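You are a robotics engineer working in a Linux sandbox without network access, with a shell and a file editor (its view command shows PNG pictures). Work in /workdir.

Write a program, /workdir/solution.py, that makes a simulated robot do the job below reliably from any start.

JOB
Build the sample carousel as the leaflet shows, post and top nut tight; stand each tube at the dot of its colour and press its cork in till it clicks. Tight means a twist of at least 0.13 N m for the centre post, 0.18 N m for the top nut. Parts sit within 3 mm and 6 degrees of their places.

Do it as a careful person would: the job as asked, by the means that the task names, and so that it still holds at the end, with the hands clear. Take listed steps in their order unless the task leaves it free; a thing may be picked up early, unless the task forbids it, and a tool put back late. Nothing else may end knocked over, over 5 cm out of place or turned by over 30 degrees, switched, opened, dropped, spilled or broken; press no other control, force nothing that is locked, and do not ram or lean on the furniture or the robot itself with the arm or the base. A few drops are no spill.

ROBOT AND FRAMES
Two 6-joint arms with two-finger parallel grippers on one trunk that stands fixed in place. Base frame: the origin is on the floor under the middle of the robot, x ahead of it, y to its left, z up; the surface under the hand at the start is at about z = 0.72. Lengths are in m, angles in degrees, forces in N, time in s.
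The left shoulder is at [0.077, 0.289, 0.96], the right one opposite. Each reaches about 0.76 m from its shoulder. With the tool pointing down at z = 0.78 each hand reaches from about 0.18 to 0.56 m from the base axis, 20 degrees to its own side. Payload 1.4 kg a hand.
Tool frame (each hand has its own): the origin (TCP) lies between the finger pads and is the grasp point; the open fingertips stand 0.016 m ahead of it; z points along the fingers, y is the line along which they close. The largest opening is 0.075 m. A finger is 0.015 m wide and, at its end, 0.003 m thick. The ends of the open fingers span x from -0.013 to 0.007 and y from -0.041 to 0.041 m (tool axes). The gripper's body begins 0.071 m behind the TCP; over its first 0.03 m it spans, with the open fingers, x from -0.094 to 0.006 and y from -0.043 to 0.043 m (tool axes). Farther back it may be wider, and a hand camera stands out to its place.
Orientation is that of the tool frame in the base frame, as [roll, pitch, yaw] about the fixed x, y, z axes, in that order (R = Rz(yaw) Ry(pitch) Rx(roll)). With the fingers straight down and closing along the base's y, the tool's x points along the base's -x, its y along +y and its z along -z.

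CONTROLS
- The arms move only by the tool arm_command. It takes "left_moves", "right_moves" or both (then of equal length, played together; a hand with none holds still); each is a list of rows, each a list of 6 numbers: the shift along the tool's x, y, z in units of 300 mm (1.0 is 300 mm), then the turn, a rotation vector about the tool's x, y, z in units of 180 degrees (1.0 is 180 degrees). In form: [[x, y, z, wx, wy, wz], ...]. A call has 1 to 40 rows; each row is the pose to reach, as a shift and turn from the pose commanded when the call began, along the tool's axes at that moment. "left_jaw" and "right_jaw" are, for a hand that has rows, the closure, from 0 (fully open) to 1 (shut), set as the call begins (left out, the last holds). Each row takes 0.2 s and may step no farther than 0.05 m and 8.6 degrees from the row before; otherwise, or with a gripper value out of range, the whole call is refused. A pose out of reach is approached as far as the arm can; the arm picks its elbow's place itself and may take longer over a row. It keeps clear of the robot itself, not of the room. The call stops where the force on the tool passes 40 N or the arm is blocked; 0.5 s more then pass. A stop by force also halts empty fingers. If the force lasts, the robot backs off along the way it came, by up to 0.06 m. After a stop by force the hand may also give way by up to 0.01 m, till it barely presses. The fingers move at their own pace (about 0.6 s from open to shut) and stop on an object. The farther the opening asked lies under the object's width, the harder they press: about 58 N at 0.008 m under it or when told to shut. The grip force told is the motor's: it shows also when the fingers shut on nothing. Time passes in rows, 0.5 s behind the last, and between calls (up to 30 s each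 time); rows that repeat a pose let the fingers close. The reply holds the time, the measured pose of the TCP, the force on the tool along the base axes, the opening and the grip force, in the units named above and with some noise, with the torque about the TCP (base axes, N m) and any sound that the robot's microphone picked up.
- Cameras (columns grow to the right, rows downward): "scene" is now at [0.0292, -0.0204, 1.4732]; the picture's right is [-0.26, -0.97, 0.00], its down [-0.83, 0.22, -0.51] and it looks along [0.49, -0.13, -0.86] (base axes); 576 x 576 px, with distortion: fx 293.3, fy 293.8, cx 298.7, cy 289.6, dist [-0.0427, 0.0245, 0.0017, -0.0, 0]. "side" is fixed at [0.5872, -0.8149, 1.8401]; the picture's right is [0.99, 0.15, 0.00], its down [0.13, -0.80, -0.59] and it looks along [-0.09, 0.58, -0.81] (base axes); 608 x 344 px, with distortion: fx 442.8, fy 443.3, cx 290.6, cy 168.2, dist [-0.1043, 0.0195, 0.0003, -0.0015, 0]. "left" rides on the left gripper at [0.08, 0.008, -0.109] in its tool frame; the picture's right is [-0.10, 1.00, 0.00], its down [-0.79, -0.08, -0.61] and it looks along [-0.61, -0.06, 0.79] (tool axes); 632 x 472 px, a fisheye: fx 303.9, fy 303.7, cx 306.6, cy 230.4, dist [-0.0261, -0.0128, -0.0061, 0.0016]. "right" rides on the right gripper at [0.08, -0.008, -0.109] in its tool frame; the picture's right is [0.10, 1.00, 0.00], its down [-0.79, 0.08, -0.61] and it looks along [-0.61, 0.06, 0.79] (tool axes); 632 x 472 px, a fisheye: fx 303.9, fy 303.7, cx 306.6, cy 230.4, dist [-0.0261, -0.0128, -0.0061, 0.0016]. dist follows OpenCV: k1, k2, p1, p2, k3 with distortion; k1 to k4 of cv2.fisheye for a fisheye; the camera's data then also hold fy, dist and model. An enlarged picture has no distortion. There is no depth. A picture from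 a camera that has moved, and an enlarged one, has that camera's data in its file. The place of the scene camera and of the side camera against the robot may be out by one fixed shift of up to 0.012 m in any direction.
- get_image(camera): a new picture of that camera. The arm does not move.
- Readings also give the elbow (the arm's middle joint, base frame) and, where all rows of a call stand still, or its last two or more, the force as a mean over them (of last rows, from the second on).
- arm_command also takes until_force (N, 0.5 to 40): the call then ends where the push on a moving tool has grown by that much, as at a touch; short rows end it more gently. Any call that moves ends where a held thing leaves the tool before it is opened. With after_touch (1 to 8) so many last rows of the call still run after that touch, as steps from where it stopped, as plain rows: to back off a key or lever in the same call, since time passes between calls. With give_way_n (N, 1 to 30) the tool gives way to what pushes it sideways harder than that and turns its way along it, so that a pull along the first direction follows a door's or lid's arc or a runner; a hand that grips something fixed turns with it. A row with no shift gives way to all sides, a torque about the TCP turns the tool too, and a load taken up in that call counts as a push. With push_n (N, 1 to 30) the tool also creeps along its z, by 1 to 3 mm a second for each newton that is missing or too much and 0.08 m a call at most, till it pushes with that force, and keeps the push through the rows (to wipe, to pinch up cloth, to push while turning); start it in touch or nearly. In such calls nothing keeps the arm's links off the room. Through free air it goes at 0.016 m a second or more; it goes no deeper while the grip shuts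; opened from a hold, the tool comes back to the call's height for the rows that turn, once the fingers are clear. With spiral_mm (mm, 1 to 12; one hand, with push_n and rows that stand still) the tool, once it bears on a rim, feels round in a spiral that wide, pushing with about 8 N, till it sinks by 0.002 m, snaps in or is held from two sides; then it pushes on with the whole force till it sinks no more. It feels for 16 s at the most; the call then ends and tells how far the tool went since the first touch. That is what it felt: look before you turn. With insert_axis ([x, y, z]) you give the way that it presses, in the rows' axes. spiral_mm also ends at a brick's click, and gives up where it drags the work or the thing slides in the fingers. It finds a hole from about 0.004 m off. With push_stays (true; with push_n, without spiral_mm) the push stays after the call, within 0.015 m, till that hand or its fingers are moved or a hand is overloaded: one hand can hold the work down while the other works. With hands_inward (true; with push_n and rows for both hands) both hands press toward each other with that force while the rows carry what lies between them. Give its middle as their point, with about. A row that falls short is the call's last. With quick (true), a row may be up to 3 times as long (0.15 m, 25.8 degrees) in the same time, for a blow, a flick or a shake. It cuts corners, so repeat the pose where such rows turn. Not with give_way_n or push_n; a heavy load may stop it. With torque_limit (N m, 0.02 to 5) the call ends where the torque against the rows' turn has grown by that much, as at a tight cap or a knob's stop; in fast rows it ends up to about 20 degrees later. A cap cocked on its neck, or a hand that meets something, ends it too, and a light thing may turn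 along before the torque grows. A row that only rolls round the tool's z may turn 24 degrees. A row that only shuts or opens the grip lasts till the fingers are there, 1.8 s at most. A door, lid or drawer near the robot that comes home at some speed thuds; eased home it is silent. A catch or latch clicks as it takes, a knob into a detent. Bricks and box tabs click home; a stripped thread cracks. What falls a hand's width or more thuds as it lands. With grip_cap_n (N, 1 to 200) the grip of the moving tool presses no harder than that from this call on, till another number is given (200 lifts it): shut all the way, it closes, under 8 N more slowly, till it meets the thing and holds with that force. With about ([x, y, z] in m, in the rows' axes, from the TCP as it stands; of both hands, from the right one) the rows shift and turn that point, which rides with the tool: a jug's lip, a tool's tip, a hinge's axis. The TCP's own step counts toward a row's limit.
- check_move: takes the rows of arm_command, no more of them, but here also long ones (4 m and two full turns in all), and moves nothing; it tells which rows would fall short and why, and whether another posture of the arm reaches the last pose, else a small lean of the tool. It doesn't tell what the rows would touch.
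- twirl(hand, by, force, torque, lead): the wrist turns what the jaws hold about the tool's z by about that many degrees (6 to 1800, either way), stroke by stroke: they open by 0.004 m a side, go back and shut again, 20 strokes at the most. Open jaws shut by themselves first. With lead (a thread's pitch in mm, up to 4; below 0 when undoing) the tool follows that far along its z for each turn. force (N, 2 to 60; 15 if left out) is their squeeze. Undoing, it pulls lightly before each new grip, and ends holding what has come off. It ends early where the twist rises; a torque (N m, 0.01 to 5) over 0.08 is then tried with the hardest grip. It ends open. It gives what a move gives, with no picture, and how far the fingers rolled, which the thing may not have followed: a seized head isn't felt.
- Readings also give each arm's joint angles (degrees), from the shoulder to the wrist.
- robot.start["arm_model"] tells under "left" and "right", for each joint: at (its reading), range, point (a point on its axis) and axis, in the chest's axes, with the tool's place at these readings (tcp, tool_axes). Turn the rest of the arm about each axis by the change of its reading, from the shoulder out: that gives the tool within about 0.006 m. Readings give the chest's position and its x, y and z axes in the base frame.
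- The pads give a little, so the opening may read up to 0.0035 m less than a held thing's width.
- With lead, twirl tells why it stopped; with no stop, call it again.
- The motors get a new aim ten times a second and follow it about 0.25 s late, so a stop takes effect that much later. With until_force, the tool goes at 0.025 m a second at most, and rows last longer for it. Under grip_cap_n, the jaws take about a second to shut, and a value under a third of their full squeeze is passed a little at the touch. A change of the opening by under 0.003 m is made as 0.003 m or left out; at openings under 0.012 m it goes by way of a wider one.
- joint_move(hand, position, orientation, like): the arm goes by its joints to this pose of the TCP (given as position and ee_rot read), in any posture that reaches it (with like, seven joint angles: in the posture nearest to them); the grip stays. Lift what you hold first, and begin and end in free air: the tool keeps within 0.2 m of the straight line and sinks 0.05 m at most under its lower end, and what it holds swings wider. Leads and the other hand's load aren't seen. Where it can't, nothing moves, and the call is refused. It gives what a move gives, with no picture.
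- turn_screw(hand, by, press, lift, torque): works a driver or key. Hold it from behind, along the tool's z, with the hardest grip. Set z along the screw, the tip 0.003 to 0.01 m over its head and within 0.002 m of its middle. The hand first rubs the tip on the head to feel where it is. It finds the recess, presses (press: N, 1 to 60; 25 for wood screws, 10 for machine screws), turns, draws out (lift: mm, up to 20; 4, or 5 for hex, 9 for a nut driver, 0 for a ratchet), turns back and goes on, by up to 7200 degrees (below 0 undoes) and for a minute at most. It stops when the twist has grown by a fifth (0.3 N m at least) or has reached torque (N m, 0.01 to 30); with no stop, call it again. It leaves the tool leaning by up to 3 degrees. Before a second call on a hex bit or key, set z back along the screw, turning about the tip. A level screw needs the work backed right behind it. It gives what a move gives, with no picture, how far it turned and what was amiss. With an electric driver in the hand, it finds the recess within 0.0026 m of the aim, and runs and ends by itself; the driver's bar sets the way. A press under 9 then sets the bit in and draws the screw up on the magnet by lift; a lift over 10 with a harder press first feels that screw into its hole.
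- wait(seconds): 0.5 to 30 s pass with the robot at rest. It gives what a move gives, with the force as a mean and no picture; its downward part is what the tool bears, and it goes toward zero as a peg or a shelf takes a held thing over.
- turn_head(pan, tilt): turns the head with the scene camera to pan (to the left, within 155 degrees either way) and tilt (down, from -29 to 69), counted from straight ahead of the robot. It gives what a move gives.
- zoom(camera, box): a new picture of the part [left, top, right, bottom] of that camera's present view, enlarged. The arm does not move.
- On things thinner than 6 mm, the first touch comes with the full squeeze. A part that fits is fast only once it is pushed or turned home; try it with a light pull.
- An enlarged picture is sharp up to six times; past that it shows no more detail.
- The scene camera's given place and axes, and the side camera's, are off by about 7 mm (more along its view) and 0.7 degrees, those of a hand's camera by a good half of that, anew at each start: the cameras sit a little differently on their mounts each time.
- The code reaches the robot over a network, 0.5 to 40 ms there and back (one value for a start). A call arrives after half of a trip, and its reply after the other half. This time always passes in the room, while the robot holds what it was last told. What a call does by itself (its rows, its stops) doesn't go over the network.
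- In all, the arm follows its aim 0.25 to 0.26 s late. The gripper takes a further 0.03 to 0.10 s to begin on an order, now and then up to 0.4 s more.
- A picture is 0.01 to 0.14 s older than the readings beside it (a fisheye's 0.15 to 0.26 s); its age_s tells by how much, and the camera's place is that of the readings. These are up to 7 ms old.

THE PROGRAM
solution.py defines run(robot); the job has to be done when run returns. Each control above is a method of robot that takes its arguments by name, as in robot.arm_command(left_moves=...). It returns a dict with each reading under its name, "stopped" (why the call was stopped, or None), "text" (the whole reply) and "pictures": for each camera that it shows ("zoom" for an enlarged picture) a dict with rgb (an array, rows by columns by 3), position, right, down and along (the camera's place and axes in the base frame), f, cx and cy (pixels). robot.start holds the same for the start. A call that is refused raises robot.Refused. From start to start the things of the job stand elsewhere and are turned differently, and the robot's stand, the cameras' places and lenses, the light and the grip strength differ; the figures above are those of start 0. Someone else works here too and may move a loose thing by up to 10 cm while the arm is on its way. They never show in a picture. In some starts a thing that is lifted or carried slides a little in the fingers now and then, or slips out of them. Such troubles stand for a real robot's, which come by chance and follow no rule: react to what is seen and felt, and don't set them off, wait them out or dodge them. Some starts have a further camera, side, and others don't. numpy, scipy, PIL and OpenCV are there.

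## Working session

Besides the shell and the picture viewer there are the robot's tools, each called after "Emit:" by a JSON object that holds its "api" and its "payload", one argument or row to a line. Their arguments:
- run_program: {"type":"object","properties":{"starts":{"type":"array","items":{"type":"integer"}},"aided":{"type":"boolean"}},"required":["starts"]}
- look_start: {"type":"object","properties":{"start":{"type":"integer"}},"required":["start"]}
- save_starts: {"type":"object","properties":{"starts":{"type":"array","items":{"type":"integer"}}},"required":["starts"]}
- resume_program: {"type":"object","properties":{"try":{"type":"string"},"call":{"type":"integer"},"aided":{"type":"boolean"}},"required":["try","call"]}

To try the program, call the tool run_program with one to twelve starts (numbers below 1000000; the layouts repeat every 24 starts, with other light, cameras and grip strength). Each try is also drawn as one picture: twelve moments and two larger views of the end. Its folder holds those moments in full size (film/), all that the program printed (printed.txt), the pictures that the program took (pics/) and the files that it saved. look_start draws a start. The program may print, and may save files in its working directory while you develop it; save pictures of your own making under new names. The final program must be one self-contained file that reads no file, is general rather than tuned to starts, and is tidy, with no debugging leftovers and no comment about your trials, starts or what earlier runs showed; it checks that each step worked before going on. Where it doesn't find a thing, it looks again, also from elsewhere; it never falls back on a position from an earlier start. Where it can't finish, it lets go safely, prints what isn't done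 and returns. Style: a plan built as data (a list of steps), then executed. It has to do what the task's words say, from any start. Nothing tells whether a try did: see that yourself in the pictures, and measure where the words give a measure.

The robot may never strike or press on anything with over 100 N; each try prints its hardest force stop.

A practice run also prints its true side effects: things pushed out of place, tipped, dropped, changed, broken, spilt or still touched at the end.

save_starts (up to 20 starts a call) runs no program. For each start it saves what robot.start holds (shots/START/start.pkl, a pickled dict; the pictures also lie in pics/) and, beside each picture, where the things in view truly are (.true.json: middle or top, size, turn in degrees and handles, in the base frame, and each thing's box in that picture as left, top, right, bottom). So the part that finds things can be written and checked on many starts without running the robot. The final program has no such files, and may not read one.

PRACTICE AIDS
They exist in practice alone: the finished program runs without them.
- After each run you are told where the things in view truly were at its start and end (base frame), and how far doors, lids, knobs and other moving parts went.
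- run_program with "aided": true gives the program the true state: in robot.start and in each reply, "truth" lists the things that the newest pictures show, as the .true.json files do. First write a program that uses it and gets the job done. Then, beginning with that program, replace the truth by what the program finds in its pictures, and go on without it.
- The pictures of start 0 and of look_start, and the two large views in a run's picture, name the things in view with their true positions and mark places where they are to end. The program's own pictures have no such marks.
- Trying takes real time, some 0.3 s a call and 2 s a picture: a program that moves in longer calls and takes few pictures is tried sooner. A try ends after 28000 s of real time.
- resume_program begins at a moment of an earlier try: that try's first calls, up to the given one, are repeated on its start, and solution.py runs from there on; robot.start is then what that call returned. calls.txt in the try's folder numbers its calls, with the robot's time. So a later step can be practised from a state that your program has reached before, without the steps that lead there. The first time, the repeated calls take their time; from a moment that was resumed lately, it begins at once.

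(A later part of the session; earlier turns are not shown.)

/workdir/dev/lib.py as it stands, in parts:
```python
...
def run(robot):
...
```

```bash
cd /workdir; cat src/50_looking.py src/60_handling.py
```

```text
# ---------------------------------------------------------------------------
# Getting to know the table
# ---------------------------------------------------------------------------

# x, y (to the hand's own side), z, azimuth (likewise) and lean of the tool for the wide views
LOOKOUTS = ((0.27, 0.26, 1.0, 0, 6), (0.36, 0.26, 1.04, 0, 18), (0.42, 0.21, 1.04, -30, 12),
            (0.42, 0.11, 1.05, 10, 22), (0.31, 0.08, 1.0, 0, 6))


def lookouts(world, hand, aside=0.0):
    """Takes the hand to each of the lookouts that it can reach, shifted outward by `aside`."""
    for x, y, z, azimuth, lean in LOOKOUTS:
        for more in (0, 4, 8, 12):
            pose = frame(tool_axes(azimuth * hand.sign, lean + more), [x, (y + aside) * hand.sign, z])
            if hand.slack(hand.joints(hand.to_read(pose))) > 5 and world.way(hand, pose, FULL_OPENING):
                world.travel(hand, pose, FULL_OPENING)
                yield
                break


def find_base(world):
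    for hand in world.hands:
        pose = spot_base(hand.look())
        if pose is not None:
            return pose
    for hand in world.hands:
        for _ in lookouts(world, hand):
            pose = spot_base(hand.look())
            if pose is not None:
                return pose
    raise Trouble("the carousel's base is not to be seen")


def telling_viewpoint(world, hand, calibration):
    """The free viewpoint of the base that would improve the arm's calibration most."""
    target, options = calibration.base[:3, 3] + BASE_TOP * UP, []
    for turn, lean, roll, distance in itertools.product(range(-60, 61, 20), range(0, 51, 10), (-50, 0, 50),
                                                        (0.27, 0.32, 0.38)):
        pose = viewpoint(hand, target, tool_axes(hand.bearing(target) + turn, lean, roll), distance, 14)
        if length(pose[:2, 3]) < length(target[:2]) - 0.03 and pose[2, 3] > world.floor + 0.03:
            read = hand.to_read(pose)
            if hand.slack(hand.joints(read)) > 9:
                options.append((calibration.news(hand, read), pose))
    for _, pose in sorted(options, key=lambda option: -option[0]):
        if world.clearance(hand, [pose], FULL_OPENING) > 0.005 and world.way(hand, pose, FULL_OPENING):
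            return pose
    raise Trouble(f"the {hand.side} hand finds no place from which to look at the base")


def calibrate(world):
    """Calibrates both arms on the base and takes the wide views."""
    calibration, views = Calibration(world.hands, find_base(world)), []

    def measure(hand, margin):
        view = hand.look(BASE.hull(calibration.base, margin))
        sighting = sight_base(view)
        if sighting is not None:
            calibration.add(hand, view.read, sighting)
        return sighting is not None

    for hand in world.hands:
        seen = 0
        for attempt in range(12):
            world.travel(hand, telling_viewpoint(world, hand, calibration), FULL_OPENING)
            seen += measure(hand, 0.005 if seen > 1 else 0.02 + 0.005 * attempt)
            if seen == 7:
                break
        else:
            raise Trouble(f"the {hand.side} camera does not see the base well")
        own = []
        for _ in lookouts(world, hand):
            own.append(hand.look())
            if own[-1].shows(own[-1].project(ring(DOT_CIRCLE, BASE_TOP, 7, calibration.base[:3, 3]))).all():
                measure(hand, 0.005)
        locate_fingers(hand, own)
        views += [(hand, view) for view in own]
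    for hand, view in views:
        hand.locate(view)
    world.things.append(Thing("base", BASE, calibration.base, placed=True))
    return [view for _, view in views]


def take_stock(world, views):
    """Finds all loose parts in the wide views. Those that have not moved keep their closer measured poses."""
    survey = Survey(views, world.get("base").pose)
    built = [thing for thing in world.things if thing.placed]
    wanted = {name: kind.count - sum(thing.kind == name for thing in built) for name, kind in KINDS.items()}
    known = [thing for thing in world.things if thing.examined and not thing.placed]
    world.things = list(built)
    for thing, _ in survey.find(wanted, built, world.may_lie, world.misses):
        same = [old for old in known if old.kind == thing.kind and length(old.place - thing.place) < 0.008]
        world.things.append(same[0] if same else thing)
    world.clutter = survey.clutter(world.things)
    world.fence()
    world.bare = np.r_[world.bare, survey.bare(world.things)]


def go_and_see(world, target):
    """Takes a hand to where it has a good view of a point."""
    for hand in sorted(world.hands, key=lambda hand: length(hand.root - target)):
        for lean, turn, distance in itertools.product((15, 0, 30, 45, -15), (0, -30, 30), (0.28, 0.34, 0.4)):
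            pose = viewpoint(hand, target, tool_axes(hand.bearing(target) + turn, lean), distance, 18)
            if hand.slack(hand.joints(hand.to_read(pose))) > 6:
                if world.clearance(hand, [pose], FULL_OPENING) > 0.01 and world.way(hand, pose, FULL_OPENING):
                    world.travel(hand, pose, FULL_OPENING)
                    return hand
    raise Trouble("no hand gets a free view")


def recognise(world, hand, thing, guesses):
    """Looks for a resting part near the guessed poses, and notes its exact pose."""
    view = hand.look(np.concatenate([thing.shape.hull(guess, 0.012) for guess in guesses]))
    pose, share = sight(thing.shape, guesses, view, 0.012, partial(doubt_at_rest, thing.shape), world.resting(thing))
    thing.examined = share > 0.25
    if not thing.examined:
        world.misses.append((thing.kind, thing.place))
        raise Trouble(f"the {thing.kind} is not where it was")
    thing.pose = pose


def examine(world, thing):
    """A closer look at a part that may lie: the wide views do not tell its ends apart."""
    kind = KINDS[thing.kind]
    middle = carry(thing.pose, kind.middle * UP)
    recognise(world, go_and_see(world, middle), thing, [thing.pose] + resting_poses(kind, middle, 10))


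def in_the_way(world, hand, view, *ignore):
    """The things that may hide others in a view."""
    held = [Thing(hand.load.kind, hand.load.shape, view.tool @ hand.load_pose)] if hand.load else []
    return world.resting(*ignore) + held


def by_colour(base, view, others):
    """Of the base's seven poses that look alike but for the dots' colours, the one that the view shows."""
    dots = carry(base, ring(DOT_CIRCLE, BASE_TOP, 7))
    pixels = view.project(dots)
    shown = view.shows(pixels, 4) & ~gripper_hides(view, dots)
    for other in others:
        shown &= ~other.shape.hides(other.pose, dots, view.camera[:3, 3], 0.003)
    hues = hue_saturation(sample(view.smooth(3), pixels))[0]
    misses = [np.abs(wrap(hues - np.roll(list(HUES.values()), step)))[shown].clip(0, 40).sum() + 25 * bool(step)
              for step in range(7)]
    return base @ frame(about(UP, np.argmin(misses) * 360 / 7))


def carousel(world):
    """The base and, once it is on, the disc; and their common shape."""
    fixed = [thing for thing in world.things if thing.placed and thing.shape in (BASE, DISC)]
    return fixed, Stack([(thing.shape, inverse(fixed[0].pose) @ thing.pose) for thing in fixed])


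def move_carousel(world, pose):
    """Notes a new pose of the base; all that is built so far goes with it."""
    change = frame(about(UP, heading(pose[:3, 0])), pose[:3, 3]) @ inverse(world.get("base").pose)
    for thing in world.things:
        if thing.placed:
            thing.pose = change @ thing.pose


def see_carousel(world, hand, radius=0.008):
    """Measures where the carousel stands, and tells the view."""
    base, (fixed, stack) = world.get("base"), carousel(world)
    view = hand.look(np.concatenate([thing.shape.hull(thing.pose, radius / 2) for thing in world.things if thing.placed]))
    others = in_the_way(world, hand, view, *fixed)
    for yaws in ([0], range(-24, 25, 4)):
        guesses = [base.pose @ frame(about(UP, yaw)) for yaw in yaws]
        pose, share = sight(stack, guesses, view, radius, lambda _: [0.005] * 3 + [0.004, 0.004, 0.1], others)
        if share > 0.5:
            move_carousel(world, pose)
            move_carousel(world, by_colour(base.pose, view, in_the_way(world, hand, view, base)))
            return view
    raise Trouble("the carousel is not where it was")


def look_again(world, aside):
    """Finds the carousel and the loose parts anew."""
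    world.floor = OVER_ALL
    views = [hand.look() for hand in world.hands for _ in lookouts(world, hand, aside)]
    base = world.get("base")
    move_carousel(world, search(carousel(world)[1], base.pose, views, 0.11)[0])
    see_carousel(world, go_and_see(world, base.place + 0.04 * UP), 0.014)
    take_stock(world, views)


# ---------------------------------------------------------------------------
# Choosing grips
# ---------------------------------------------------------------------------

LEANS = (0, 8, 16, 24, 32, 40, 48, 56, 60, 64, 68, 76, 84, 92, 100, -8, -24, -44, -52, -60, -68, -76, -84, -92, -100)
WORKING_LEANS = (0, 8, 16, 24, 32, 40)


@dataclass(frozen=True)
class Grip:
    """A point of the pads, `ahead` of the TCP, meets the part's axis at `height`, where the part is `width` wide."""

    height: float
    ahead: float
    width: float
    force: float

    @property
    def opening(self):
        return self.width + 0.011

    def pose(self, part, azimuth, lean):
        """The tool's pose on a part; azimuth and lean count in the part's frame."""
        axes = tool_axes(azimuth, lean)
        return part @ frame(axes, self.height * UP - self.ahead * axes[:, 2])


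GRIPS = {POST: Grip(0.040, 0.009, 0.022, 40), DISC: Grip(0.015, 0.009, 0.021, 40), NUT: Grip(0.0235, 0.005, 0.030, 40),
         TUBE: Grip(0.079, 0.009, 0.025, 30), CORK: Grip(0.019, 0.005, 0.030, 40)}


@dataclass(frozen=True)
class Hold:
    hand: Hand
    lean: float
    azimuth: float
    mark: float


def rise(shape):
    """How far over a grip the fingertips are well clear of the part."""
    return shape.height - GRIPS[shape].height + 0.03


def comfort(world, hand, thing, pose, lift=0.0):
    """A mark for a tool pose on a part, from the room around it and in the joints; -inf if it will not do."""
    joints = hand.joints(pose)
    if pose[2, 2] > -0.3 or hand.slack(joints) < -5:
        return -math.inf
    poses = [pose, shifted(pose, (lift or rise(thing.shape)) * UP)]
    slack = min(hand.slack(hand.joints(hand.to_read(at))) for at in poses)
    room = world.clearance(hand, poses, GRIPS[thing.shape].opening, [thing]) if slack > 4 else 0.0
    if room < 0.003:
        return -math.inf
    wrist_play = math.exp(-((180 - joints[1:4].sum()) / 8) ** 2)  # a wrist that hangs straight down is loose
    return min(room, 0.012) * 1000 + min(slack, 15) / 2 - abs(joints[5]) / 30 + 12 * (-pose[2, 2] - 1) - 3 * wrist_play


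def best_hold(world, hand, thing, pose, lean, lift=0.0):
    """The best way for a hand to hold a part that is at a pose, with a given lean."""
    azimuths = heading(-pose[2]) + np.arange(0, 360, 10)
    marks = [comfort(world, hand, thing, GRIPS[thing.shape].pose(pose, azimuth, lean), lift) for azimuth in azimuths]
    return Hold(hand, lean, azimuths[np.argmax(marks)], max(marks))


class Station:
    """A pose at which a part is taken or left."""

    def __init__(self, world, thing, pose, leans=LEANS, lift=0.0):
        self.world, self.pose, self.leans = world, pose, leans
        self.hold = lru_cache(None)(lambda hand, lean: best_hold(world, hand, thing, pose, lean, lift))

    def link(self, other):
        """The best hold here that also serves at the other station, with the worse of both marks."""
        best = Hold(None, 0, 0, -math.inf)
        for hand, lean in itertools.product(self.world.hands, self.leans):
            hold = self.hold(hand, lean)
            if hold.mark > best.mark and lean in other.leans and other.hold(hand, lean).mark > best.mark:
                best = replace(hold, mark=min(hold.mark, other.hold(hand, lean).mark))
        return best


def free_spots(world, thing):
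    """Places on the bare table with room for the part, the roomiest first."""
    points = np.c_[world.bare, np.full(len(world.bare), TABLE + 0.02)]
    room = world.apart(np.c_[points, np.zeros(len(points))], [thing]) - thing.shape.radius
    spots = []
    for i in np.argsort(-room):
        if room[i] > 0.02 and all(length(points[i] - spot) > 0.04 for spot in spots):
            spots.append(points[i])
    return spots


def next_move(world, thing, seat):
    """How to take a part, and the station to which: its seat, or else one from which it gets there in two or three."""
    here = Station(world, thing, thing.pose)
    if here.link(seat).hand:
        return here.link(seat), seat
    kind, spots = KINDS[thing.kind], free_spots(world, thing)
    standing = [Station(world, thing, resting_poses(kind, spot)[0]) for spot in spots]
    standing = [station for station in standing if seat.link(station).hand]
    options = [(min(here.link(station).mark, seat.link(station).mark), station) for station in standing]
    if not thing.upright and all(mark < 5 for mark, _ in options):
        for spot in spots[:6]:
            for pose in resting_poses(kind, spot, 30)[1:]:
                station = Station(world, thing, pose)
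                if world.apart(thing.balls(pose), [thing]).min() > 0.015 and here.link(station).hand:
                    onward = max((station.link(then).mark for then in standing[:6]), default=-math.inf)
                    options.append((min(here.link(station).mark, onward) - 3, station))
    mark, station = max(options, key=lambda option: option[0], default=(-math.inf, None))
    if mark == -math.inf:
        raise Trouble(f"no grip takes the {thing.kind} toward its place")
    return here.link(station), station


# ---------------------------------------------------------------------------
# Taking a part, and putting it down
# ---------------------------------------------------------------------------

def load_pose(hand):
    return hand.pose @ hand.load_pose


def carrying(hand, goal, azimuth):
    """The tool's pose in which the load has its foot at the goal and stands along its axis."""
    held = hand.load_pose[:3, 2]
    axes = tool_axes(azimuth, math.degrees(math.atan2(-held[0], -held[2])))
    axes = aligning(axes @ held, UP) @ axes
    return goal @ frame(axes, -axes @ hand.load_pose[:3, 3])


def see_load(hand):
    """Measures how the load sits in the fingers, where it may have slid or swung."""
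    shape, held = hand.load.shape, hand.load_pose
    view = hand.look(np.r_[shape.hull(load_pose(hand), 0.006), shape.hull(shifted(load_pose(hand), -0.015 * UP))])
    down, pivot = -view.tool[2, :3] * [1, 0, 1], GRIPS[shape].ahead * UP
    guesses = [view.tool @ turned(shifted(held, slide * down), about([0, 1, 0], swing), pivot)
               for swing in (0, -7, 7, -14, 14) for slide in (0, -0.004, 0.004, 0.008, 0.012, 0.016, 0.02)]
    doubt = [0.002] * 3 + [0.03, 0.03, 0.05 if shape is DISC else 1e-6]
    pose, share = sight(shape, guesses, view, 0.004, lambda _: doubt)
    if share < 0.25:
        raise Trouble(f"the {hand.load.kind} does not sit in the fingers as it should")
    hand.load_pose = inverse(view.tool) @ pose


def reach_down(hand, pose):
    """Lowers the open fingers from over a part to their grip on it."""
    hand.anchor()
    hand.follow([shifted(pose, (hand.pose[2, 3] - pose[2, 3] - 0.008) * UP), shifted(pose, 0.006 * UP)])
    hand.slide(pose, 0.003)
    hand.settle(pose, 0.0015)


def close_on(hand, thing):
    grip = GRIPS[thing.shape]
    hand.jaws(0, grip_cap_n=grip.force)
    if not -0.004 < hand.opening - grip.width < 0.002:
        raise Trouble(f"the fingers missed the {thing.kind}")


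def lift_clear(world, hand, least=0.0):
    """Raises the hand straight up until its load is clear of what it stood in."""
    start, load = hand.pose, load_pose(hand)
    for height in np.arange(least, 0.11, 0.01):
        if world.apart(hand.load.balls(shifted(load, (height - 0.012) * UP))).min() > 0.003:
            break
    hand.follow([shifted(start, height * UP)])


def pick(world, thing, hold):
    """Takes a part and lifts it; False if a closer look shows that the hold does not serve."""
    hand, grip = hold.hand, GRIPS[thing.shape]
    world.travel(hand, shifted(grip.pose(thing.pose, hold.azimuth, hold.lean), rise(thing.shape) * UP), grip.opening)
    recognise(world, hand, thing, [thing.pose])
    pose = grip.pose(thing.pose, hold.azimuth, hold.lean)
    if comfort(world, hand, thing, pose) == -math.inf:
        return False
    reach_down(hand, pose)
    close_on(hand, thing)
    hand.load, hand.load_pose = thing, inverse(hand.pose) @ thing.pose
    lift_clear(world, hand, 0.04)
    see_load(hand)
    return True


def let_go(hand):
    """Opens the fingers and takes them straight up off the part."""
    thing, hand.load = hand.load, None
    hand.jaws(GRIPS[thing.shape].opening)
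    hand.slide(shifted(hand.pose, rise(thing.shape) * UP))


def put_down(world, hand, goal, azimuth):
    """Leaves the load on the table."""
    world.travel(hand, shifted(carrying(hand, goal, azimuth), 0.03 * UP))
    see_load(hand)
    pose = carrying(hand, goal, azimuth)
    hand.slide(shifted(pose, 0.008 * UP))
    hand.anchor()
    hand.follow([pose], 4, 0.004)
    hand.follow([pose], 1.5)
    left = load_pose(hand)
    hand.load.pose = frame(aligning(left[:3, 2], goal[:3, 2]) @ left[:3, :3], np.r_[left[:2, 3], goal[2, 3]])
    let_go(hand)


def fetch(world, thing, seat, lift):
    """Takes a part in a grip that serves at its seat, by way of other places if need be; tells the hold there."""
    if thing.kind in world.may_lie and not thing.examined:
        examine(world, thing)
    for _ in range(6):
        final = Station(world, thing, seat, WORKING_LEANS, lift)
        hold, station = next_move(world, thing, final)
        if pick(world, thing, hold):
            then = station.hold(hold.hand, hold.lean)
            if station is final:
                return then
            put_down(world, then.hand, station.pose, then.azimuth)
    raise Trouble(f"the {thing.kind} does not get to its place")
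```

```bash
cd /workdir; cat src/70_assembly.py src/80_plan.py; cat build.py dev/harness.py dev/common.py dev/t22.py dev/t15.py
```

```text
# ---------------------------------------------------------------------------
# Fitting the parts together
# ---------------------------------------------------------------------------

PROBES = [np.zeros(3)] * 3 + list(ring(0.0015, 0, 4))
SCREW_PUSH = 12
CORK_PUSHES = (16, 22, 25, 28, 31, 34)


@dataclass(frozen=True)
class Seat:
    """Where a part belongs on another one.

    `catches` are the heights over the seat at which its foot has to find a hole or a stud, from the top down;
    `rest` is the most by which it may stay over the seat when it has found them all.
    """

    on: str
    place: tuple
    catches: tuple
    rest: float

    def pose(self, world):
        return world.get(self.on).pose @ frame(p=self.place)


SEATS = {"post": Seat("base", (0, 0, 0.0206), (0.0114,), 0.006),
         "disc": Seat("base", (0, 0, 0.0706), (0.027,), 0.002),
         "nut": Seat("base", (0, 0, 0.0886), (0.009,), 0.007),
         **{f"{colour} tube": Seat("base", tuple(place), (0.0666, 0.01), 0.003)
            for colour, place in zip(COLOURS, ring(POCKET_CIRCLE, 0.01, 7))}}


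def cork_seat(tube):
    return Seat(tube, (0, 0, 0.083), (0.012,), 0.007)


def see_on_carousel(world, hand, view, thing, guess, heights=(0.0,)):
    """The pose of a part, held or not, that is at one of several heights over a guess."""
    others = world.resting(thing) if thing is hand.load else in_the_way(world, hand, view, thing)
    doubt = [0.001, 0.001, 0.002, 0.015, 0.015, 0.05 if thing.shape is DISC else 1e-6]
    pose, share = sight(thing.shape, [shifted(guess, z * UP) for z in heights], view, 0.003, lambda _: doubt, others)
    if share < 0.25:
        raise Trouble(f"the {thing.kind} is not where it should be")
    return pose


def work_in(hand, seat, azimuth, catch, guide=None):
    """Takes the load's foot past a height over its seat at which it may catch, and tries around if it does.

    A load that passes through a hole at the height `guide` is swung about it.
    """
    def go(height, push):
        foot = height * UP + correction
        axes = None if guide is None else aligning(UP, unit(guide * UP - foot))
        hand.follow([carrying(hand, seat @ frame(axes, foot), azimuth)], push, 0.004)
        return carry(inverse(seat), load_pose(hand)[:3, 3])

    correction = np.zeros(3)
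    for probe in PROBES:
        go(catch + 0.004, 0)
        offset = go(catch - 0.007, 2)
        if offset[2] < catch - 0.0035:
            return True
        go(catch + 0.011, 0)
        correction = ((correction + probe - offset) * [1, 1, 0]).clip(-0.003, 0.003)
    return False


def holes_over_pockets(world, hand, seat, lift):
    """The best of the azimuths at which the held disc's holes are over the base's pockets."""
    azimuths = np.arange(7) * 360 / 7 - heading((inverse(seat) @ carrying(hand, seat, 0) @ hand.load_pose)[:3, 0])
    return max(azimuths, key=lambda azimuth: comfort(world, hand, hand.load, carrying(hand, seat, azimuth), lift))


def bring_home(world, thing, seat):
    """Fetches a part and lowers it into its seat; tells the hand, which still holds it, and its azimuth."""
    lift = seat.catches[0] + 0.024
    hold = fetch(world, thing, seat.pose(world), lift)
    hand, azimuth = hold.hand, hold.azimuth
    for _ in range(4):
        if thing.shape is DISC:
            azimuth = holes_over_pockets(world, hand, seat.pose(world), lift)
        world.travel(hand, shifted(carrying(hand, seat.pose(world), azimuth), lift * UP))
        see_load(hand)
        view = see_carousel(world, hand)
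        if thing.shape is CORK:
            tube = world.get(seat.on)
            tube.pose = see_on_carousel(world, hand, view, tube, tube.pose)
        goal = seat.pose(world)
        if thing.shape is DISC:
            azimuth -= wrap(heading((inverse(goal) @ carrying(hand, goal, azimuth) @ hand.load_pose)[:3, 0]), 360 / 7)
        hand.slide(shifted(carrying(hand, goal, azimuth), (lift - 0.012) * UP), 0.005)
        hand.anchor()
        if all(work_in(hand, goal, azimuth, catch, guide) for catch, guide in zip(seat.catches, (None,) + seat.catches)):
            hand.follow([carrying(hand, goal, azimuth)], 3, 0.005)
            view = see_carousel(world, hand)
            pose = see_on_carousel(world, hand, view, thing, load_pose(hand), (0, -0.004, 0.004, -0.008, 0.008))
            offset = carry(inverse(seat.pose(world)), pose[:3, 3])
            if offset[2] < seat.rest and length(offset[:2]) < 0.003:
                thing.pose, hand.load_pose = pose, inverse(hand.pose) @ pose
                return hand, azimuth
        hand.follow([shifted(carrying(hand, goal, azimuth), lift * UP)])
    raise Trouble(f"the {thing.kind} does not go in")


def set_in_place(world, kind):
    thing = world.get(kind)
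    hand, azimuth = bring_home(world, thing, SEATS[kind])
    hand.follow([carrying(hand, frame(SEATS[kind].pose(world)[:3, :3], thing.place), azimuth)], 0)
    thing.placed = True
    let_go(hand)
    thing.pose = see_on_carousel(world, hand, see_carousel(world, hand), thing, thing.pose)


def press_cork(world, tube):
    """Presses a cork into a tube, harder and harder until it clicks."""
    corks = [thing for thing in world.things if thing.kind == "cork" and not thing.placed]
    if not corks:
        raise Trouble("no further cork is to be seen")
    cork, seat = max(corks, key=lambda thing: length(thing.place - world.get("base").place)), cork_seat(tube)
    hand, azimuth = bring_home(world, cork, seat)
    pose, hand.heard = carrying(hand, seat.pose(world), azimuth), ""
    for push in CORK_PUSHES:
        hand.follow([pose], push, 0.008)
        hand.pause()
        if hand.heard:
            break
    hand.follow([pose], 0)
    if not hand.heard:
        raise Trouble(f"the cork of the {tube} does not click")
    cork.pose, cork.placed = seat.pose(world), True
    let_go(hand)


def longest_stroke(world, thing):
    """Hand and tool poses of the longest clockwise turn that a hand can give a standing part."""
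    options = []
    for hand, lean in itertools.product(world.hands, WORKING_LEANS[1:]):
        azimuths = hand.bearing(thing.place) + np.arange(100, -101, -10)
        poses = [GRIPS[thing.shape].pose(frame(p=thing.place), azimuth, lean) for azimuth in azimuths]
        for good, run in itertools.groupby(poses, lambda pose: comfort(world, hand, thing, pose) > 5):
            run = list(run)
            if good and len(run) > 3:
                options.append((10 * len(run) - 2 * lean, hand, [shifted(pose, -thing.place) for pose in run]))
    if not options:
        raise Trouble(f"no hand can turn the {thing.kind}")
    return max(options, key=lambda option: option[0])[1:]


def turn_once(hand, thing, arc, twist):
    """One stroke along the poses of an arc, pressing down so that the base stays; True if it met the twist."""
    close_on(hand, thing)
    hand.follow(arc[:1], SCREW_PUSH)
    at, resisted = 0, 0
    while at < len(arc) - 1 and resisted < 2:
        ahead = arc[at + 1:at + (2 if resisted else 4)]
        hand.follow(ahead, SCREW_PUSH, turn=5.1)
        at += len(ahead)
        resisted = resisted + 1 if hand.torque[2] > twist else 0
    hand.follow([arc[at]], 0)
    hand.jaws(GRIPS[thing.shape].opening)
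    if resisted < 2:
        hand.follow(arc[at - 1::-1], step=0.03, turn=8.4)
    return resisted == 2


def tighten(world, kind, twist):
    """Screws a part down in strokes until it sits on its seat and resists with more than the twist."""
    thing, seat = world.get(kind), SEATS[kind]
    hand, arc = longest_stroke(world, thing)
    hover, tight = rise(thing.shape) * UP, False
    for _ in range(14):
        world.travel(hand, shifted(arc[0], thing.place + hover), GRIPS[thing.shape].opening)
        thing.pose = see_on_carousel(world, hand, see_carousel(world, hand), thing, thing.pose, (0, -0.002))
        if tight and thing.place[2] - seat.pose(world)[2, 3] < 0.001:
            return
        poses = [shifted(pose, np.r_[seat.pose(world)[:2, 3], thing.place[2]]) for pose in arc]
        reach_down(hand, poses[0])
        tight = any(turn_once(hand, thing, poses, twist) for _ in range(4))
        hand.slide(shifted(hand.pose, hover))
    raise Trouble(f"the {kind} does not get tight")


# ---------------------------------------------------------------------------
# The plan
# ---------------------------------------------------------------------------

ATTEMPTS = 5


@dataclass(frozen=True)
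class Step:
    """Steps of one stage may be done in any order."""

    stage: int
    text: str
    part: str
    action: callable


def make_plan(world):
    def reach(colour):
        places = [thing.place for thing in world.things if thing.kind == f"{colour} tube"]
        return min((length(place - hand.root) for place in places for hand in world.hands), default=1.0)

    tubes = [f"{colour} tube" for colour in sorted(COLOURS, key=reach)]
    return [Step(1, "stand the post on the base's stud", "post", partial(set_in_place, kind="post")),
            Step(2, "tighten the post", "post", partial(tighten, kind="post", twist=0.24)),
            Step(3, "slide the disc onto the post", "disc", partial(set_in_place, kind="disc")),
            Step(4, "set the top nut on the post", "nut", partial(set_in_place, kind="nut")),
            Step(5, "tighten the top nut", "nut", partial(tighten, kind="nut", twist=0.28)),
            *[Step(6, f"stand the {tube} at its dot", tube, partial(set_in_place, kind=tube)) for tube in tubes],
            *[Step(7, f"press a cork into the {tube}", "cork", partial(press_cork, tube=tube)) for tube in tubes]]


def free_hand(world, hand):
    """Leaves a hand empty and open above the things: what it still holds goes onto the table."""
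    hand.pause()
    thing = hand.load
    if thing and hand.opening > GRIPS[thing.shape].width / 2:
        lift_clear(world, hand, 0.01)
        held = hand.load_pose[:3, 2]
        lean = math.degrees(math.atan2(-held[0], -held[2]))
        poses = [pose for spot in free_spots(world, thing)[:8] for pose in resting_poses(KINDS[thing.kind], spot, 45)]
        options = [(best_hold(world, hand, thing, pose, lean), pose) for pose in poses]
        hold, pose = max(options, key=lambda option: option[0].mark + 20 * option[1][2, 2])
        put_down(world, hand, pose, hold.azimuth)
    elif gap(hand.pose, parking(hand))[0] > 0.03:
        if thing:
            world.things.remove(thing)
        hand.load = None
        hand.jaws(max(hand.opening + 0.008, 0.036))
        hand.slide(shifted(hand.pose, max(0.0, OVER_ALL + 0.02 - hand.pose[2, 3]) * UP))


def recover(world, step, attempt):
    world.may_lie.add(step.part)
    for hand in world.hands:
        free_hand(world, hand)
    look_again(world, (0.0, 0.05, -0.04)[attempt % 3])


def execute(world, plan):
    """Works off the plan, and takes each step out of it once it is done and checked."""
    failures = dict.fromkeys(plan, 0)
    upset = None
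    while plan and failures[plan[0]] < ATTEMPTS:
        step = plan[0]
        try:
            if upset:
                recover(world, upset, sum(failures.values()))
            upset = step
            step.action(world)
            upset = None
            print("done:", plan.pop(0).text)
        except Trouble as trouble:
            print(f"trouble with '{step.text}': {trouble}")
            failures[step] += 1
            plan.sort(key=lambda other: (other.stage, failures[other] // 2))


def run(robot):
    world = World([Hand(robot, side) for side in ("left", "right")])
    plan = make_plan(world)
    try:
        take_stock(world, calibrate(world))
        plan = make_plan(world)
        execute(world, plan)
    except (Trouble, robot.Refused) as trouble:
        print("giving up:", trouble)
    for hand in world.hands:
        try:
            if plan:
                free_hand(world, hand)
            world.park(hand)
        except (Trouble, robot.Refused) as trouble:
            print(f"the {hand.side} hand stays where it is: {trouble}")
    for step in plan:
        print("not done:", step.text)
"""python3 build.py [devfile] : concatenates src/*.py into lib (dev/lib.py) and solution.py (+ dev tail)"""
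import glob,sys
src=''.join(open(f).read() for f in sorted(glob.glob('/workdir/src/*.py')))
open('/workdir/dev/lib.py','w').write(src)
if len(sys.argv)>1:
    if sys.argv[1]=='final': open('/workdir/solution.py','w').write(src)
    else: open('/workdir/solution.py','w').write(src+''.join('\n\n'+open(f).read() for f in sys.argv[1:]))
import pickle, time, sys, traceback
sys.path.insert(0,'/workdir/dev')
from devtools import *
class Spy:
    def __init__(s,robot,n=0): s._r=robot; s.n=n; s.start=robot.start; s.Refused=robot.Refused; s.last=robot.start
    def __getattr__(s,k):
        f=getattr(s._r,k)
        def g(**kw):
            r=f(**kw); s.n+=1
            if 'time_s' in r and 'left_position' in r: s.last=r
            x={a:b for a,b in r.items() if not a.startswith(('left_','right_','chest','head','time_s','text','pictures','left joints','right joints','stops so')) and b}
            if x: say('  [%d %s] !! %s'%(s.n,k,x))
            return r
        return g
def say(*a): print(*a,file=LOG)
SPY=None; VIEWS=[]
_look=Hand.look
def look(self,points=None):
    v=_look(self,points); v.call=SPY.n; return v
Hand.look=look
def overlay(v,shape,pose,others,name):
    im=v.rgb[...,::-1].copy()
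    for u in seen_outline(shape,pose,v,others)[1]: cv2.circle(im,tuple((u*16).round().astype(int).tolist()),16,(0,255,0),-1,cv2.LINE_AA,4)
    os.makedirs('ov',exist_ok=True); cv2.imwrite(f'ov/{name}.jpg',im)
_sight=sight
def sight(shape,guesses,view,radius,doubt,others=()):
    p,share=_sight(shape,guesses,view,radius,doubt,others)
    if SPY and hasattr(view,'call'):
        nm=[k for k,v in globals().items() if isinstance(v,Shape) and v==shape and k.isupper()]; nm=(nm[0] if nm else 'STACK')+'_'+sys._getframe(1).f_code.co_name.replace('see_','')[:5]
        overlay(view,shape,p,others,'%04d_%s'%(view.call,nm)); d=twist_of(inverse(guesses[0])@p)*np.repeat([1e3,57.3],3)
        say('  [%d] fit %s %.2f at %s moved %s'%(view.call,nm,share,(p[:3,3]*1e3).round(1),d.round(1)))
        os.makedirs('sg',exist_ok=True); dump(dict(shape=shape,guesses=guesses,view=view,radius=radius,doubt=doubt(guesses[0]),others=[copy.copy(o) for o in others],pose=p,share=share),'sg/%04d_%s.pkl'%(view.call,nm))
    return p,share
def save(world,tag,extra=None):
    rob=[h.robot for h in world.hands]
    for h in world.hands: h.robot=None
    st=dict(n=SPY.n,hands=[{k:v for k,v in h.__dict__.items()} for h in world.hands],world={k:v for k,v in world.__dict__.items() if k not in ('hands','parked_balls')},extra=extra,t=SPY.last['time_s'])
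    os.makedirs('st',exist_ok=True); dump(st,'st/%04d_%s.pkl'%(SPY.n,tag.replace(' ','_')))
    for h,r in zip(world.hands,rob): h.robot=r
    say('== %s: call %d, t %.0f, real %.0f, cpu %.0f'%(tag,SPY.n,SPY.last['time_s'],time.time()-T0,time.process_time()))
def begin(robot):
    global SPY,T0
    T0=time.time()
    if robot.start.get('time_s',1)==0:
        SPY=Spy(robot); return World([Hand(SPY,s) for s in ('left','right')]),None
    st=load(open('/workdir/dev/resume.txt').read().strip(),globals()); SPY=Spy(robot,st['n'])
    hands=[]
    for d in st['hands']:
        h=object.__new__(Hand); h.__dict__.update(d); h.robot=SPY; hands.append(h); h.senses=np.array([-h.sign,1,1,1,h.sign,-h.sign]); h.aim=d.get('aim',h.read)
    W=World(hands); W.__dict__.update(st['world'])
    for n,t in W.things.items():
        t.kind=n.rstrip(' 0123456789'); t.shape=BASE if n=='base' else KINDS[t.kind].shape
    return W,st['extra']
_add=Calibration.add
def add(self,hand,read,s):
    global CAL; CAL=self
    pred=twist_of(inverse(self.base)@self.effect(hand,read)[1]@s)*np.repeat([1e3,57.3],3)
    m=_add(self,hand,read,s); say(hand.side,hand.joints(read).round(),'pred',pred.round(1),'miss %.1f'%max(m)); return m
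Calibration.add=add

def state(h,tag=''):
    P=h.pose; say('  [%d] %-10s t %.1f at %s az %.1f lean %.1f F %s T %s w %.4f g %.0f'%(SPY.n,tag,h.reply['time_s'],(P[:3,3]*1e3).round(1),heading(np.cross(P[:3,1],UP)),math.degrees(math.acos(-P[2,2])),h.force.round(1),h.torque.round(2),h.opening,h.reply[h.side+'_grasp_force']))
def text(h): say('     TEXT',' | '.join(l for l in h.reply['text'].split('\n') if not l.startswith(('left_','right_','chest','head','time_s'))),[k for k in h.reply if not k.startswith(('left_','right_','chest','head','time_s','text','pictures','stopped'))])
def snap(h,name,pts=None):
    v=h.look(pts); os.makedirs('ov',exist_ok=True); cv2.imwrite('ov/%04d_%s.jpg'%(SPY.n,name),v.rgb[...,::-1]); return v
_follow=Hand.follow
def follow(self,poses,push=0.0,*a,**k):
    _follow(self,poses,push,*a,**k)
    if VERBOSE: say('  [%d] push %g miss %s turn %s Fz %.1f Tz %.2f w %.1f'%(SPY.n,push,((self.pose-poses[-1])[:3,3]*1e3).round(1),(rotvec(self.pose[:3,:3]@poses[-1][:3,:3].T)*57.3).round(1),self.force[2],self.torque[2],self.opening*1e3))
Hand.follow=follow; VERBOSE=False
def rel(W,pose): 
    r=inverse(W.things['base'].pose)@pose; return '%s tilt %s yaw %.1f'%((r[:3,3]*1e3).round(1),(r[:2,2]*57.3).round(1),wrap(heading(r[:3,0]),360/7))
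"""planning only: do grips exist for all parts?"""
from devtools import *; from lib import *; import time
def getw(s):
    W=load(f'w/{s}.pkl')
    for t in W.things: t.shape=BASE if t.kind=='base' else KINDS[t.kind].shape
    for h in W.hands: h.reply=dict(h.reply)
    return W
def at(h,pose):
    r=h.to_read(pose); h.reply[h.side+'_position']=r[:3,3]; h.reply[h.side+'_ee_rot']=Rotation.from_matrix(r[:3,:3]).as_euler('xyz',degrees=True)
def go(W,h,pose,op):
    at(W.other(h),parking(W.other(h)))
    w=W.way(h,pose,op); at(h,pose); return '' if w else 'NOWAY'
def sim(W,t,seat):
    out=''; lift=seat.catches[0]+.024
    for i in range(4):
        final=Station(W,t,seat.pose(W),WORKING_LEANS,lift)
        try: hold,st=next_move(W,t,final)
        except Trouble: return out+'FAIL'
        h=hold.hand; g=GRIPS[t.shape]; P=g.pose(t.pose,hold.azimuth,hold.lean)
        out+=go(W,h,shifted(P,rise(t.shape)*UP),g.opening); h.load,h.load_pose=t,inverse(P)@t.pose; at(h,shifted(P,.04*UP))
        then=st.hold(h,hold.lean); Q=carrying(h,st.pose,then.azimuth); out+=go(W,h,shifted(Q,(lift if st is final else .03)*UP),g.width); h.load=None
        t.pose=st.pose; at(h,shifted(Q,rise(t.shape)*UP)); out+='%s%d:%d'%(h.side[0],hold.lean,hold.mark)+('' if st is final else '>' if t.upright else '~')
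        if st is final: t.placed=True; return out
    return out+'LOOP'
if __name__=='__main__':
  for s in map(int,sys.argv[1:]):
    W=getw(s); t0=time.time(); out=[]
    for h in W.hands: at(h,parking(h))
    for st in make_plan(W):
        k=st.action.keywords
        try:
            if st.action.func is set_in_place: out.append(k['kind'][:3]+' '+sim(W,W.get(k['kind']),SEATS[k['kind']]))
            elif st.action.func is tighten: h,arc=longest_stroke(W,W.get(k['kind'])); out.append('[%s%d %d]'%(h.side[0],round(math.degrees(math.acos(-arc[0][2,2]))),10*len(arc)-10))
            else:
                c=max([t for t in W.things if t.kind=='cork' and not t.placed],key=lambda t:length(t.place-W.get('base').place)); out.append(sim(W,c,cork_seat(k['tube'])))
        except Trouble as e: out.append('TROUBLE %s'%e)
    print(s,' '.join(out),'bare %d'%len(W.bare),'%.0fs'%(time.time()-t0),flush=True)
from data import *; import time,sys,copy
NAMES={'mint':'green','chamomile':'yellow','hibiscus':'red','lavender':'purple','marigold':'orange','cornflower':'blue','rose':'pink'}
def kind(t):
    n=t['name']; w=n.split()
    return NAMES[w[0]]+' tube' if w[0] in NAMES else w[-1]
if __name__=='__main__':
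  for s in map(int,sys.argv[1:]):
    H,cal,V,T=survey(s); t0=time.time()
    S=Survey([v for t,v in V if t=='survey'],cal.base); base=Thing('base',BASE,cal.base,True)
    F=S.find({n:k.count+1 for n,k in KINDS.items()},[base],{'post'},[]); out=[]; cnt={}; th_=[base]
    for th,m in F:
        cnt[th.kind]=cnt.get(th.kind,0)+1
        mid=carry(th.pose,UP*th.shape.height/2); d=min(length((mid-t['at'])[:2]) for t in T if kind(t)==th.kind)*1e3
        if cnt[th.kind]>KINDS[th.kind].count: out.append('(%s %d)'%(th.kind[:3],m*100) if m>.1 else '')
        else:
            th_.append(th)
            if th.kind!='cork' or cnt['cork']==7: out.append('%s %d%s'%(th.kind[:3],m*100,'!%d'%d if d>7 and th.kind!='cork' else ''))
    print(s,' '.join(o for o in out if o),'%.0fs'%(time.time()-t0),flush=True)
    W=World(H); W.things=th_; W.clutter=S.clutter(th_); W.fence(); W.bare=S.bare(th_)
    for h in H: h.robot=None; h.reply={k:v for k,v in h.reply.items() if k!='pictures'}
    os.makedirs('w',exist_ok=True); dump(W,f'w/{s}.pkl')
```

```bash
cd /workdir; python3 build.py; cd dev; cat data.py; ls w; cat > prof.py <<'E'
import cProfile,pstats,sys,runpy
sys.argv=['t22.py','0']
cProfile.run("runpy.run_path('t22.py',run_name='__main__')",'/tmp/p.out')
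pstats.Stats('/tmp/p.out').sort_stats('cumtime').print_stats(28)
E
timeout 550 python3 prof.py 2>&1 | cut -c1-150 | tail -42
```

```text
from devtools import *; from lib import *
import functools
def survey(s):
    f=[f for f in sorted(glob.glob(f"/workdir/runs/*_start{s}/log.pkl")) if os.path.getsize(f)>4e6 and "011_" not in f and "010_" not in f and "009_" not in f and "006_" not in f][-1]
    b=load(f)
    class R: start=b['start']
    H=[Hand(R,k) for k in ('left','right')]
    cal=Calibration(H,b['base'])
    for side,read,seen in b['sight']:
        h=H[side=='right']
        if h.joints(read)[2]>40 or '008_' not in f: m=cal.add(h,read,seen)
    for h in H: locate_fingers(h,[v for t,v in b['views'] if t=='survey' and v.source==h.side])
    for t,v in b['views']: H[v.source=='right'].locate(v)
    T=true_things(s); tb=[t for t in T if t['name']=='carousel base'][0]
    M=cal.base@inverse(frame(about(UP,tb['yaw']-90),[*tb['centre'][:2],.72]))
    for t in T: t['at']=carry(M,t['centre']); t['foot']=np.r_[t['at'][:2],t['foot_top_z'][0]]; t['dyaw']=heading(M[:3,0])
    return H,cal,b['views'],T
0.pkl
1.pkl
2.pkl
3.pkl
4.pkl
5.pkl
6.pkl
7.pkl
8.pkl
9.pkl
0 pos r-100:9~r-44:9>r16:18 [r8 200] dis r0:13 nut r16:18 [r8 200] pur l16:18>r16:14 pin l32:13 blu r48:14>r16:15 yel l40:12 gre l56:14>r16:15 red l60
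Thu Dec 24 17:04:03 2026    /tmp/p.out

         129091351 function calls (128375355 primitive calls) in 202.491 seconds

   Ordered by: cumulative time
   List reduced from 2268 to 28 due to restriction <28>

   ncalls  tottime  percall  cumtime  percall filename:lineno(function)
    392/1    0.007    0.000  202.515  202.515 {built-in method builtins.exec}
        1    0.000    0.000  202.515  202.515 <string>:1(<module>)
        1    0.000    0.000  202.515  202.515 <frozen runpy>:269(run_path)
        1    0.000    0.000  202.511  202.511 <frozen runpy>:91(_run_module_code)
        1    0.000    0.000  202.511  202.511 <frozen runpy>:65(_run_code)
        1    0.001    0.001  202.511  202.511 t22.py:1(<module>)
       17    0.004    0.000  200.371   11.787 t22.py:13(sim)
       25    0.003    0.000  196.135    7.845 /workdir/dev/lib.py:1474(next_move)
      696    0.037    0.000  195.887    0.281 /workdir/dev/lib.py:1453(link)
     3840    0.007    0.000  195.829    0.051 /workdir/dev/lib.py:1451(<lambda>)
     3840    0.322    0.000  195.823    0.051 /workdir/dev/lib.py:1439(best_hold)
   138660    0.567    0.000  190.895    0.001 /workdir/dev/lib.py:1425(comfort)
    30234    6.073    0.000  119.722    0.004 /workdir/dev/lib.py:961(clearance)
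   152340    0.641    0.000  102.635    0.001 /workdir/dev/lib.py:316(to_read)
   304730    2.042    0.000  100.132    0.000 /workdir/dev/lib.py:311(distortion)
   670816   16.063    0.000   90.135    0.000 /workdir/dev/lib.py:277(links)
3008469/2463513    0.495    0.000   66.481    0.000 {built-in method builtins.min}
   136239    0.164    0.000   66.080    0.000 /workdir/dev/lib.py:1431(<genexpr>)
  8815122    4.666    0.000   56.446    0.000 /workdir/dev/lib.py:42(rotation)
  8815122   49.424    0.000   49.424    0.000 {Rodrigues}
    30228    1.524    0.000   42.126    0.001 /workdir/dev/lib.py:951(room)
    30308   16.626    0.001   38.658    0.001 /workdir/dev/lib.py:942(apart)
  4458822    6.639    0.000   35.991    0.000 /workdir/dev/lib.py:50(about)
   597891   10.360    0.000   28.198    0.000 /workdir/dev/lib.py:289(joints)
  2562602    2.263    0.000   26.341    0.000 /workdir/dev/lib.py:80(nudge)
  7693547    9.227    0.000   23.976    0.000 /workdir/dev/lib.py:54(frame)
1205732/1049632    0.258    0.000   22.806    0.000 {built-in method builtins.max}
```

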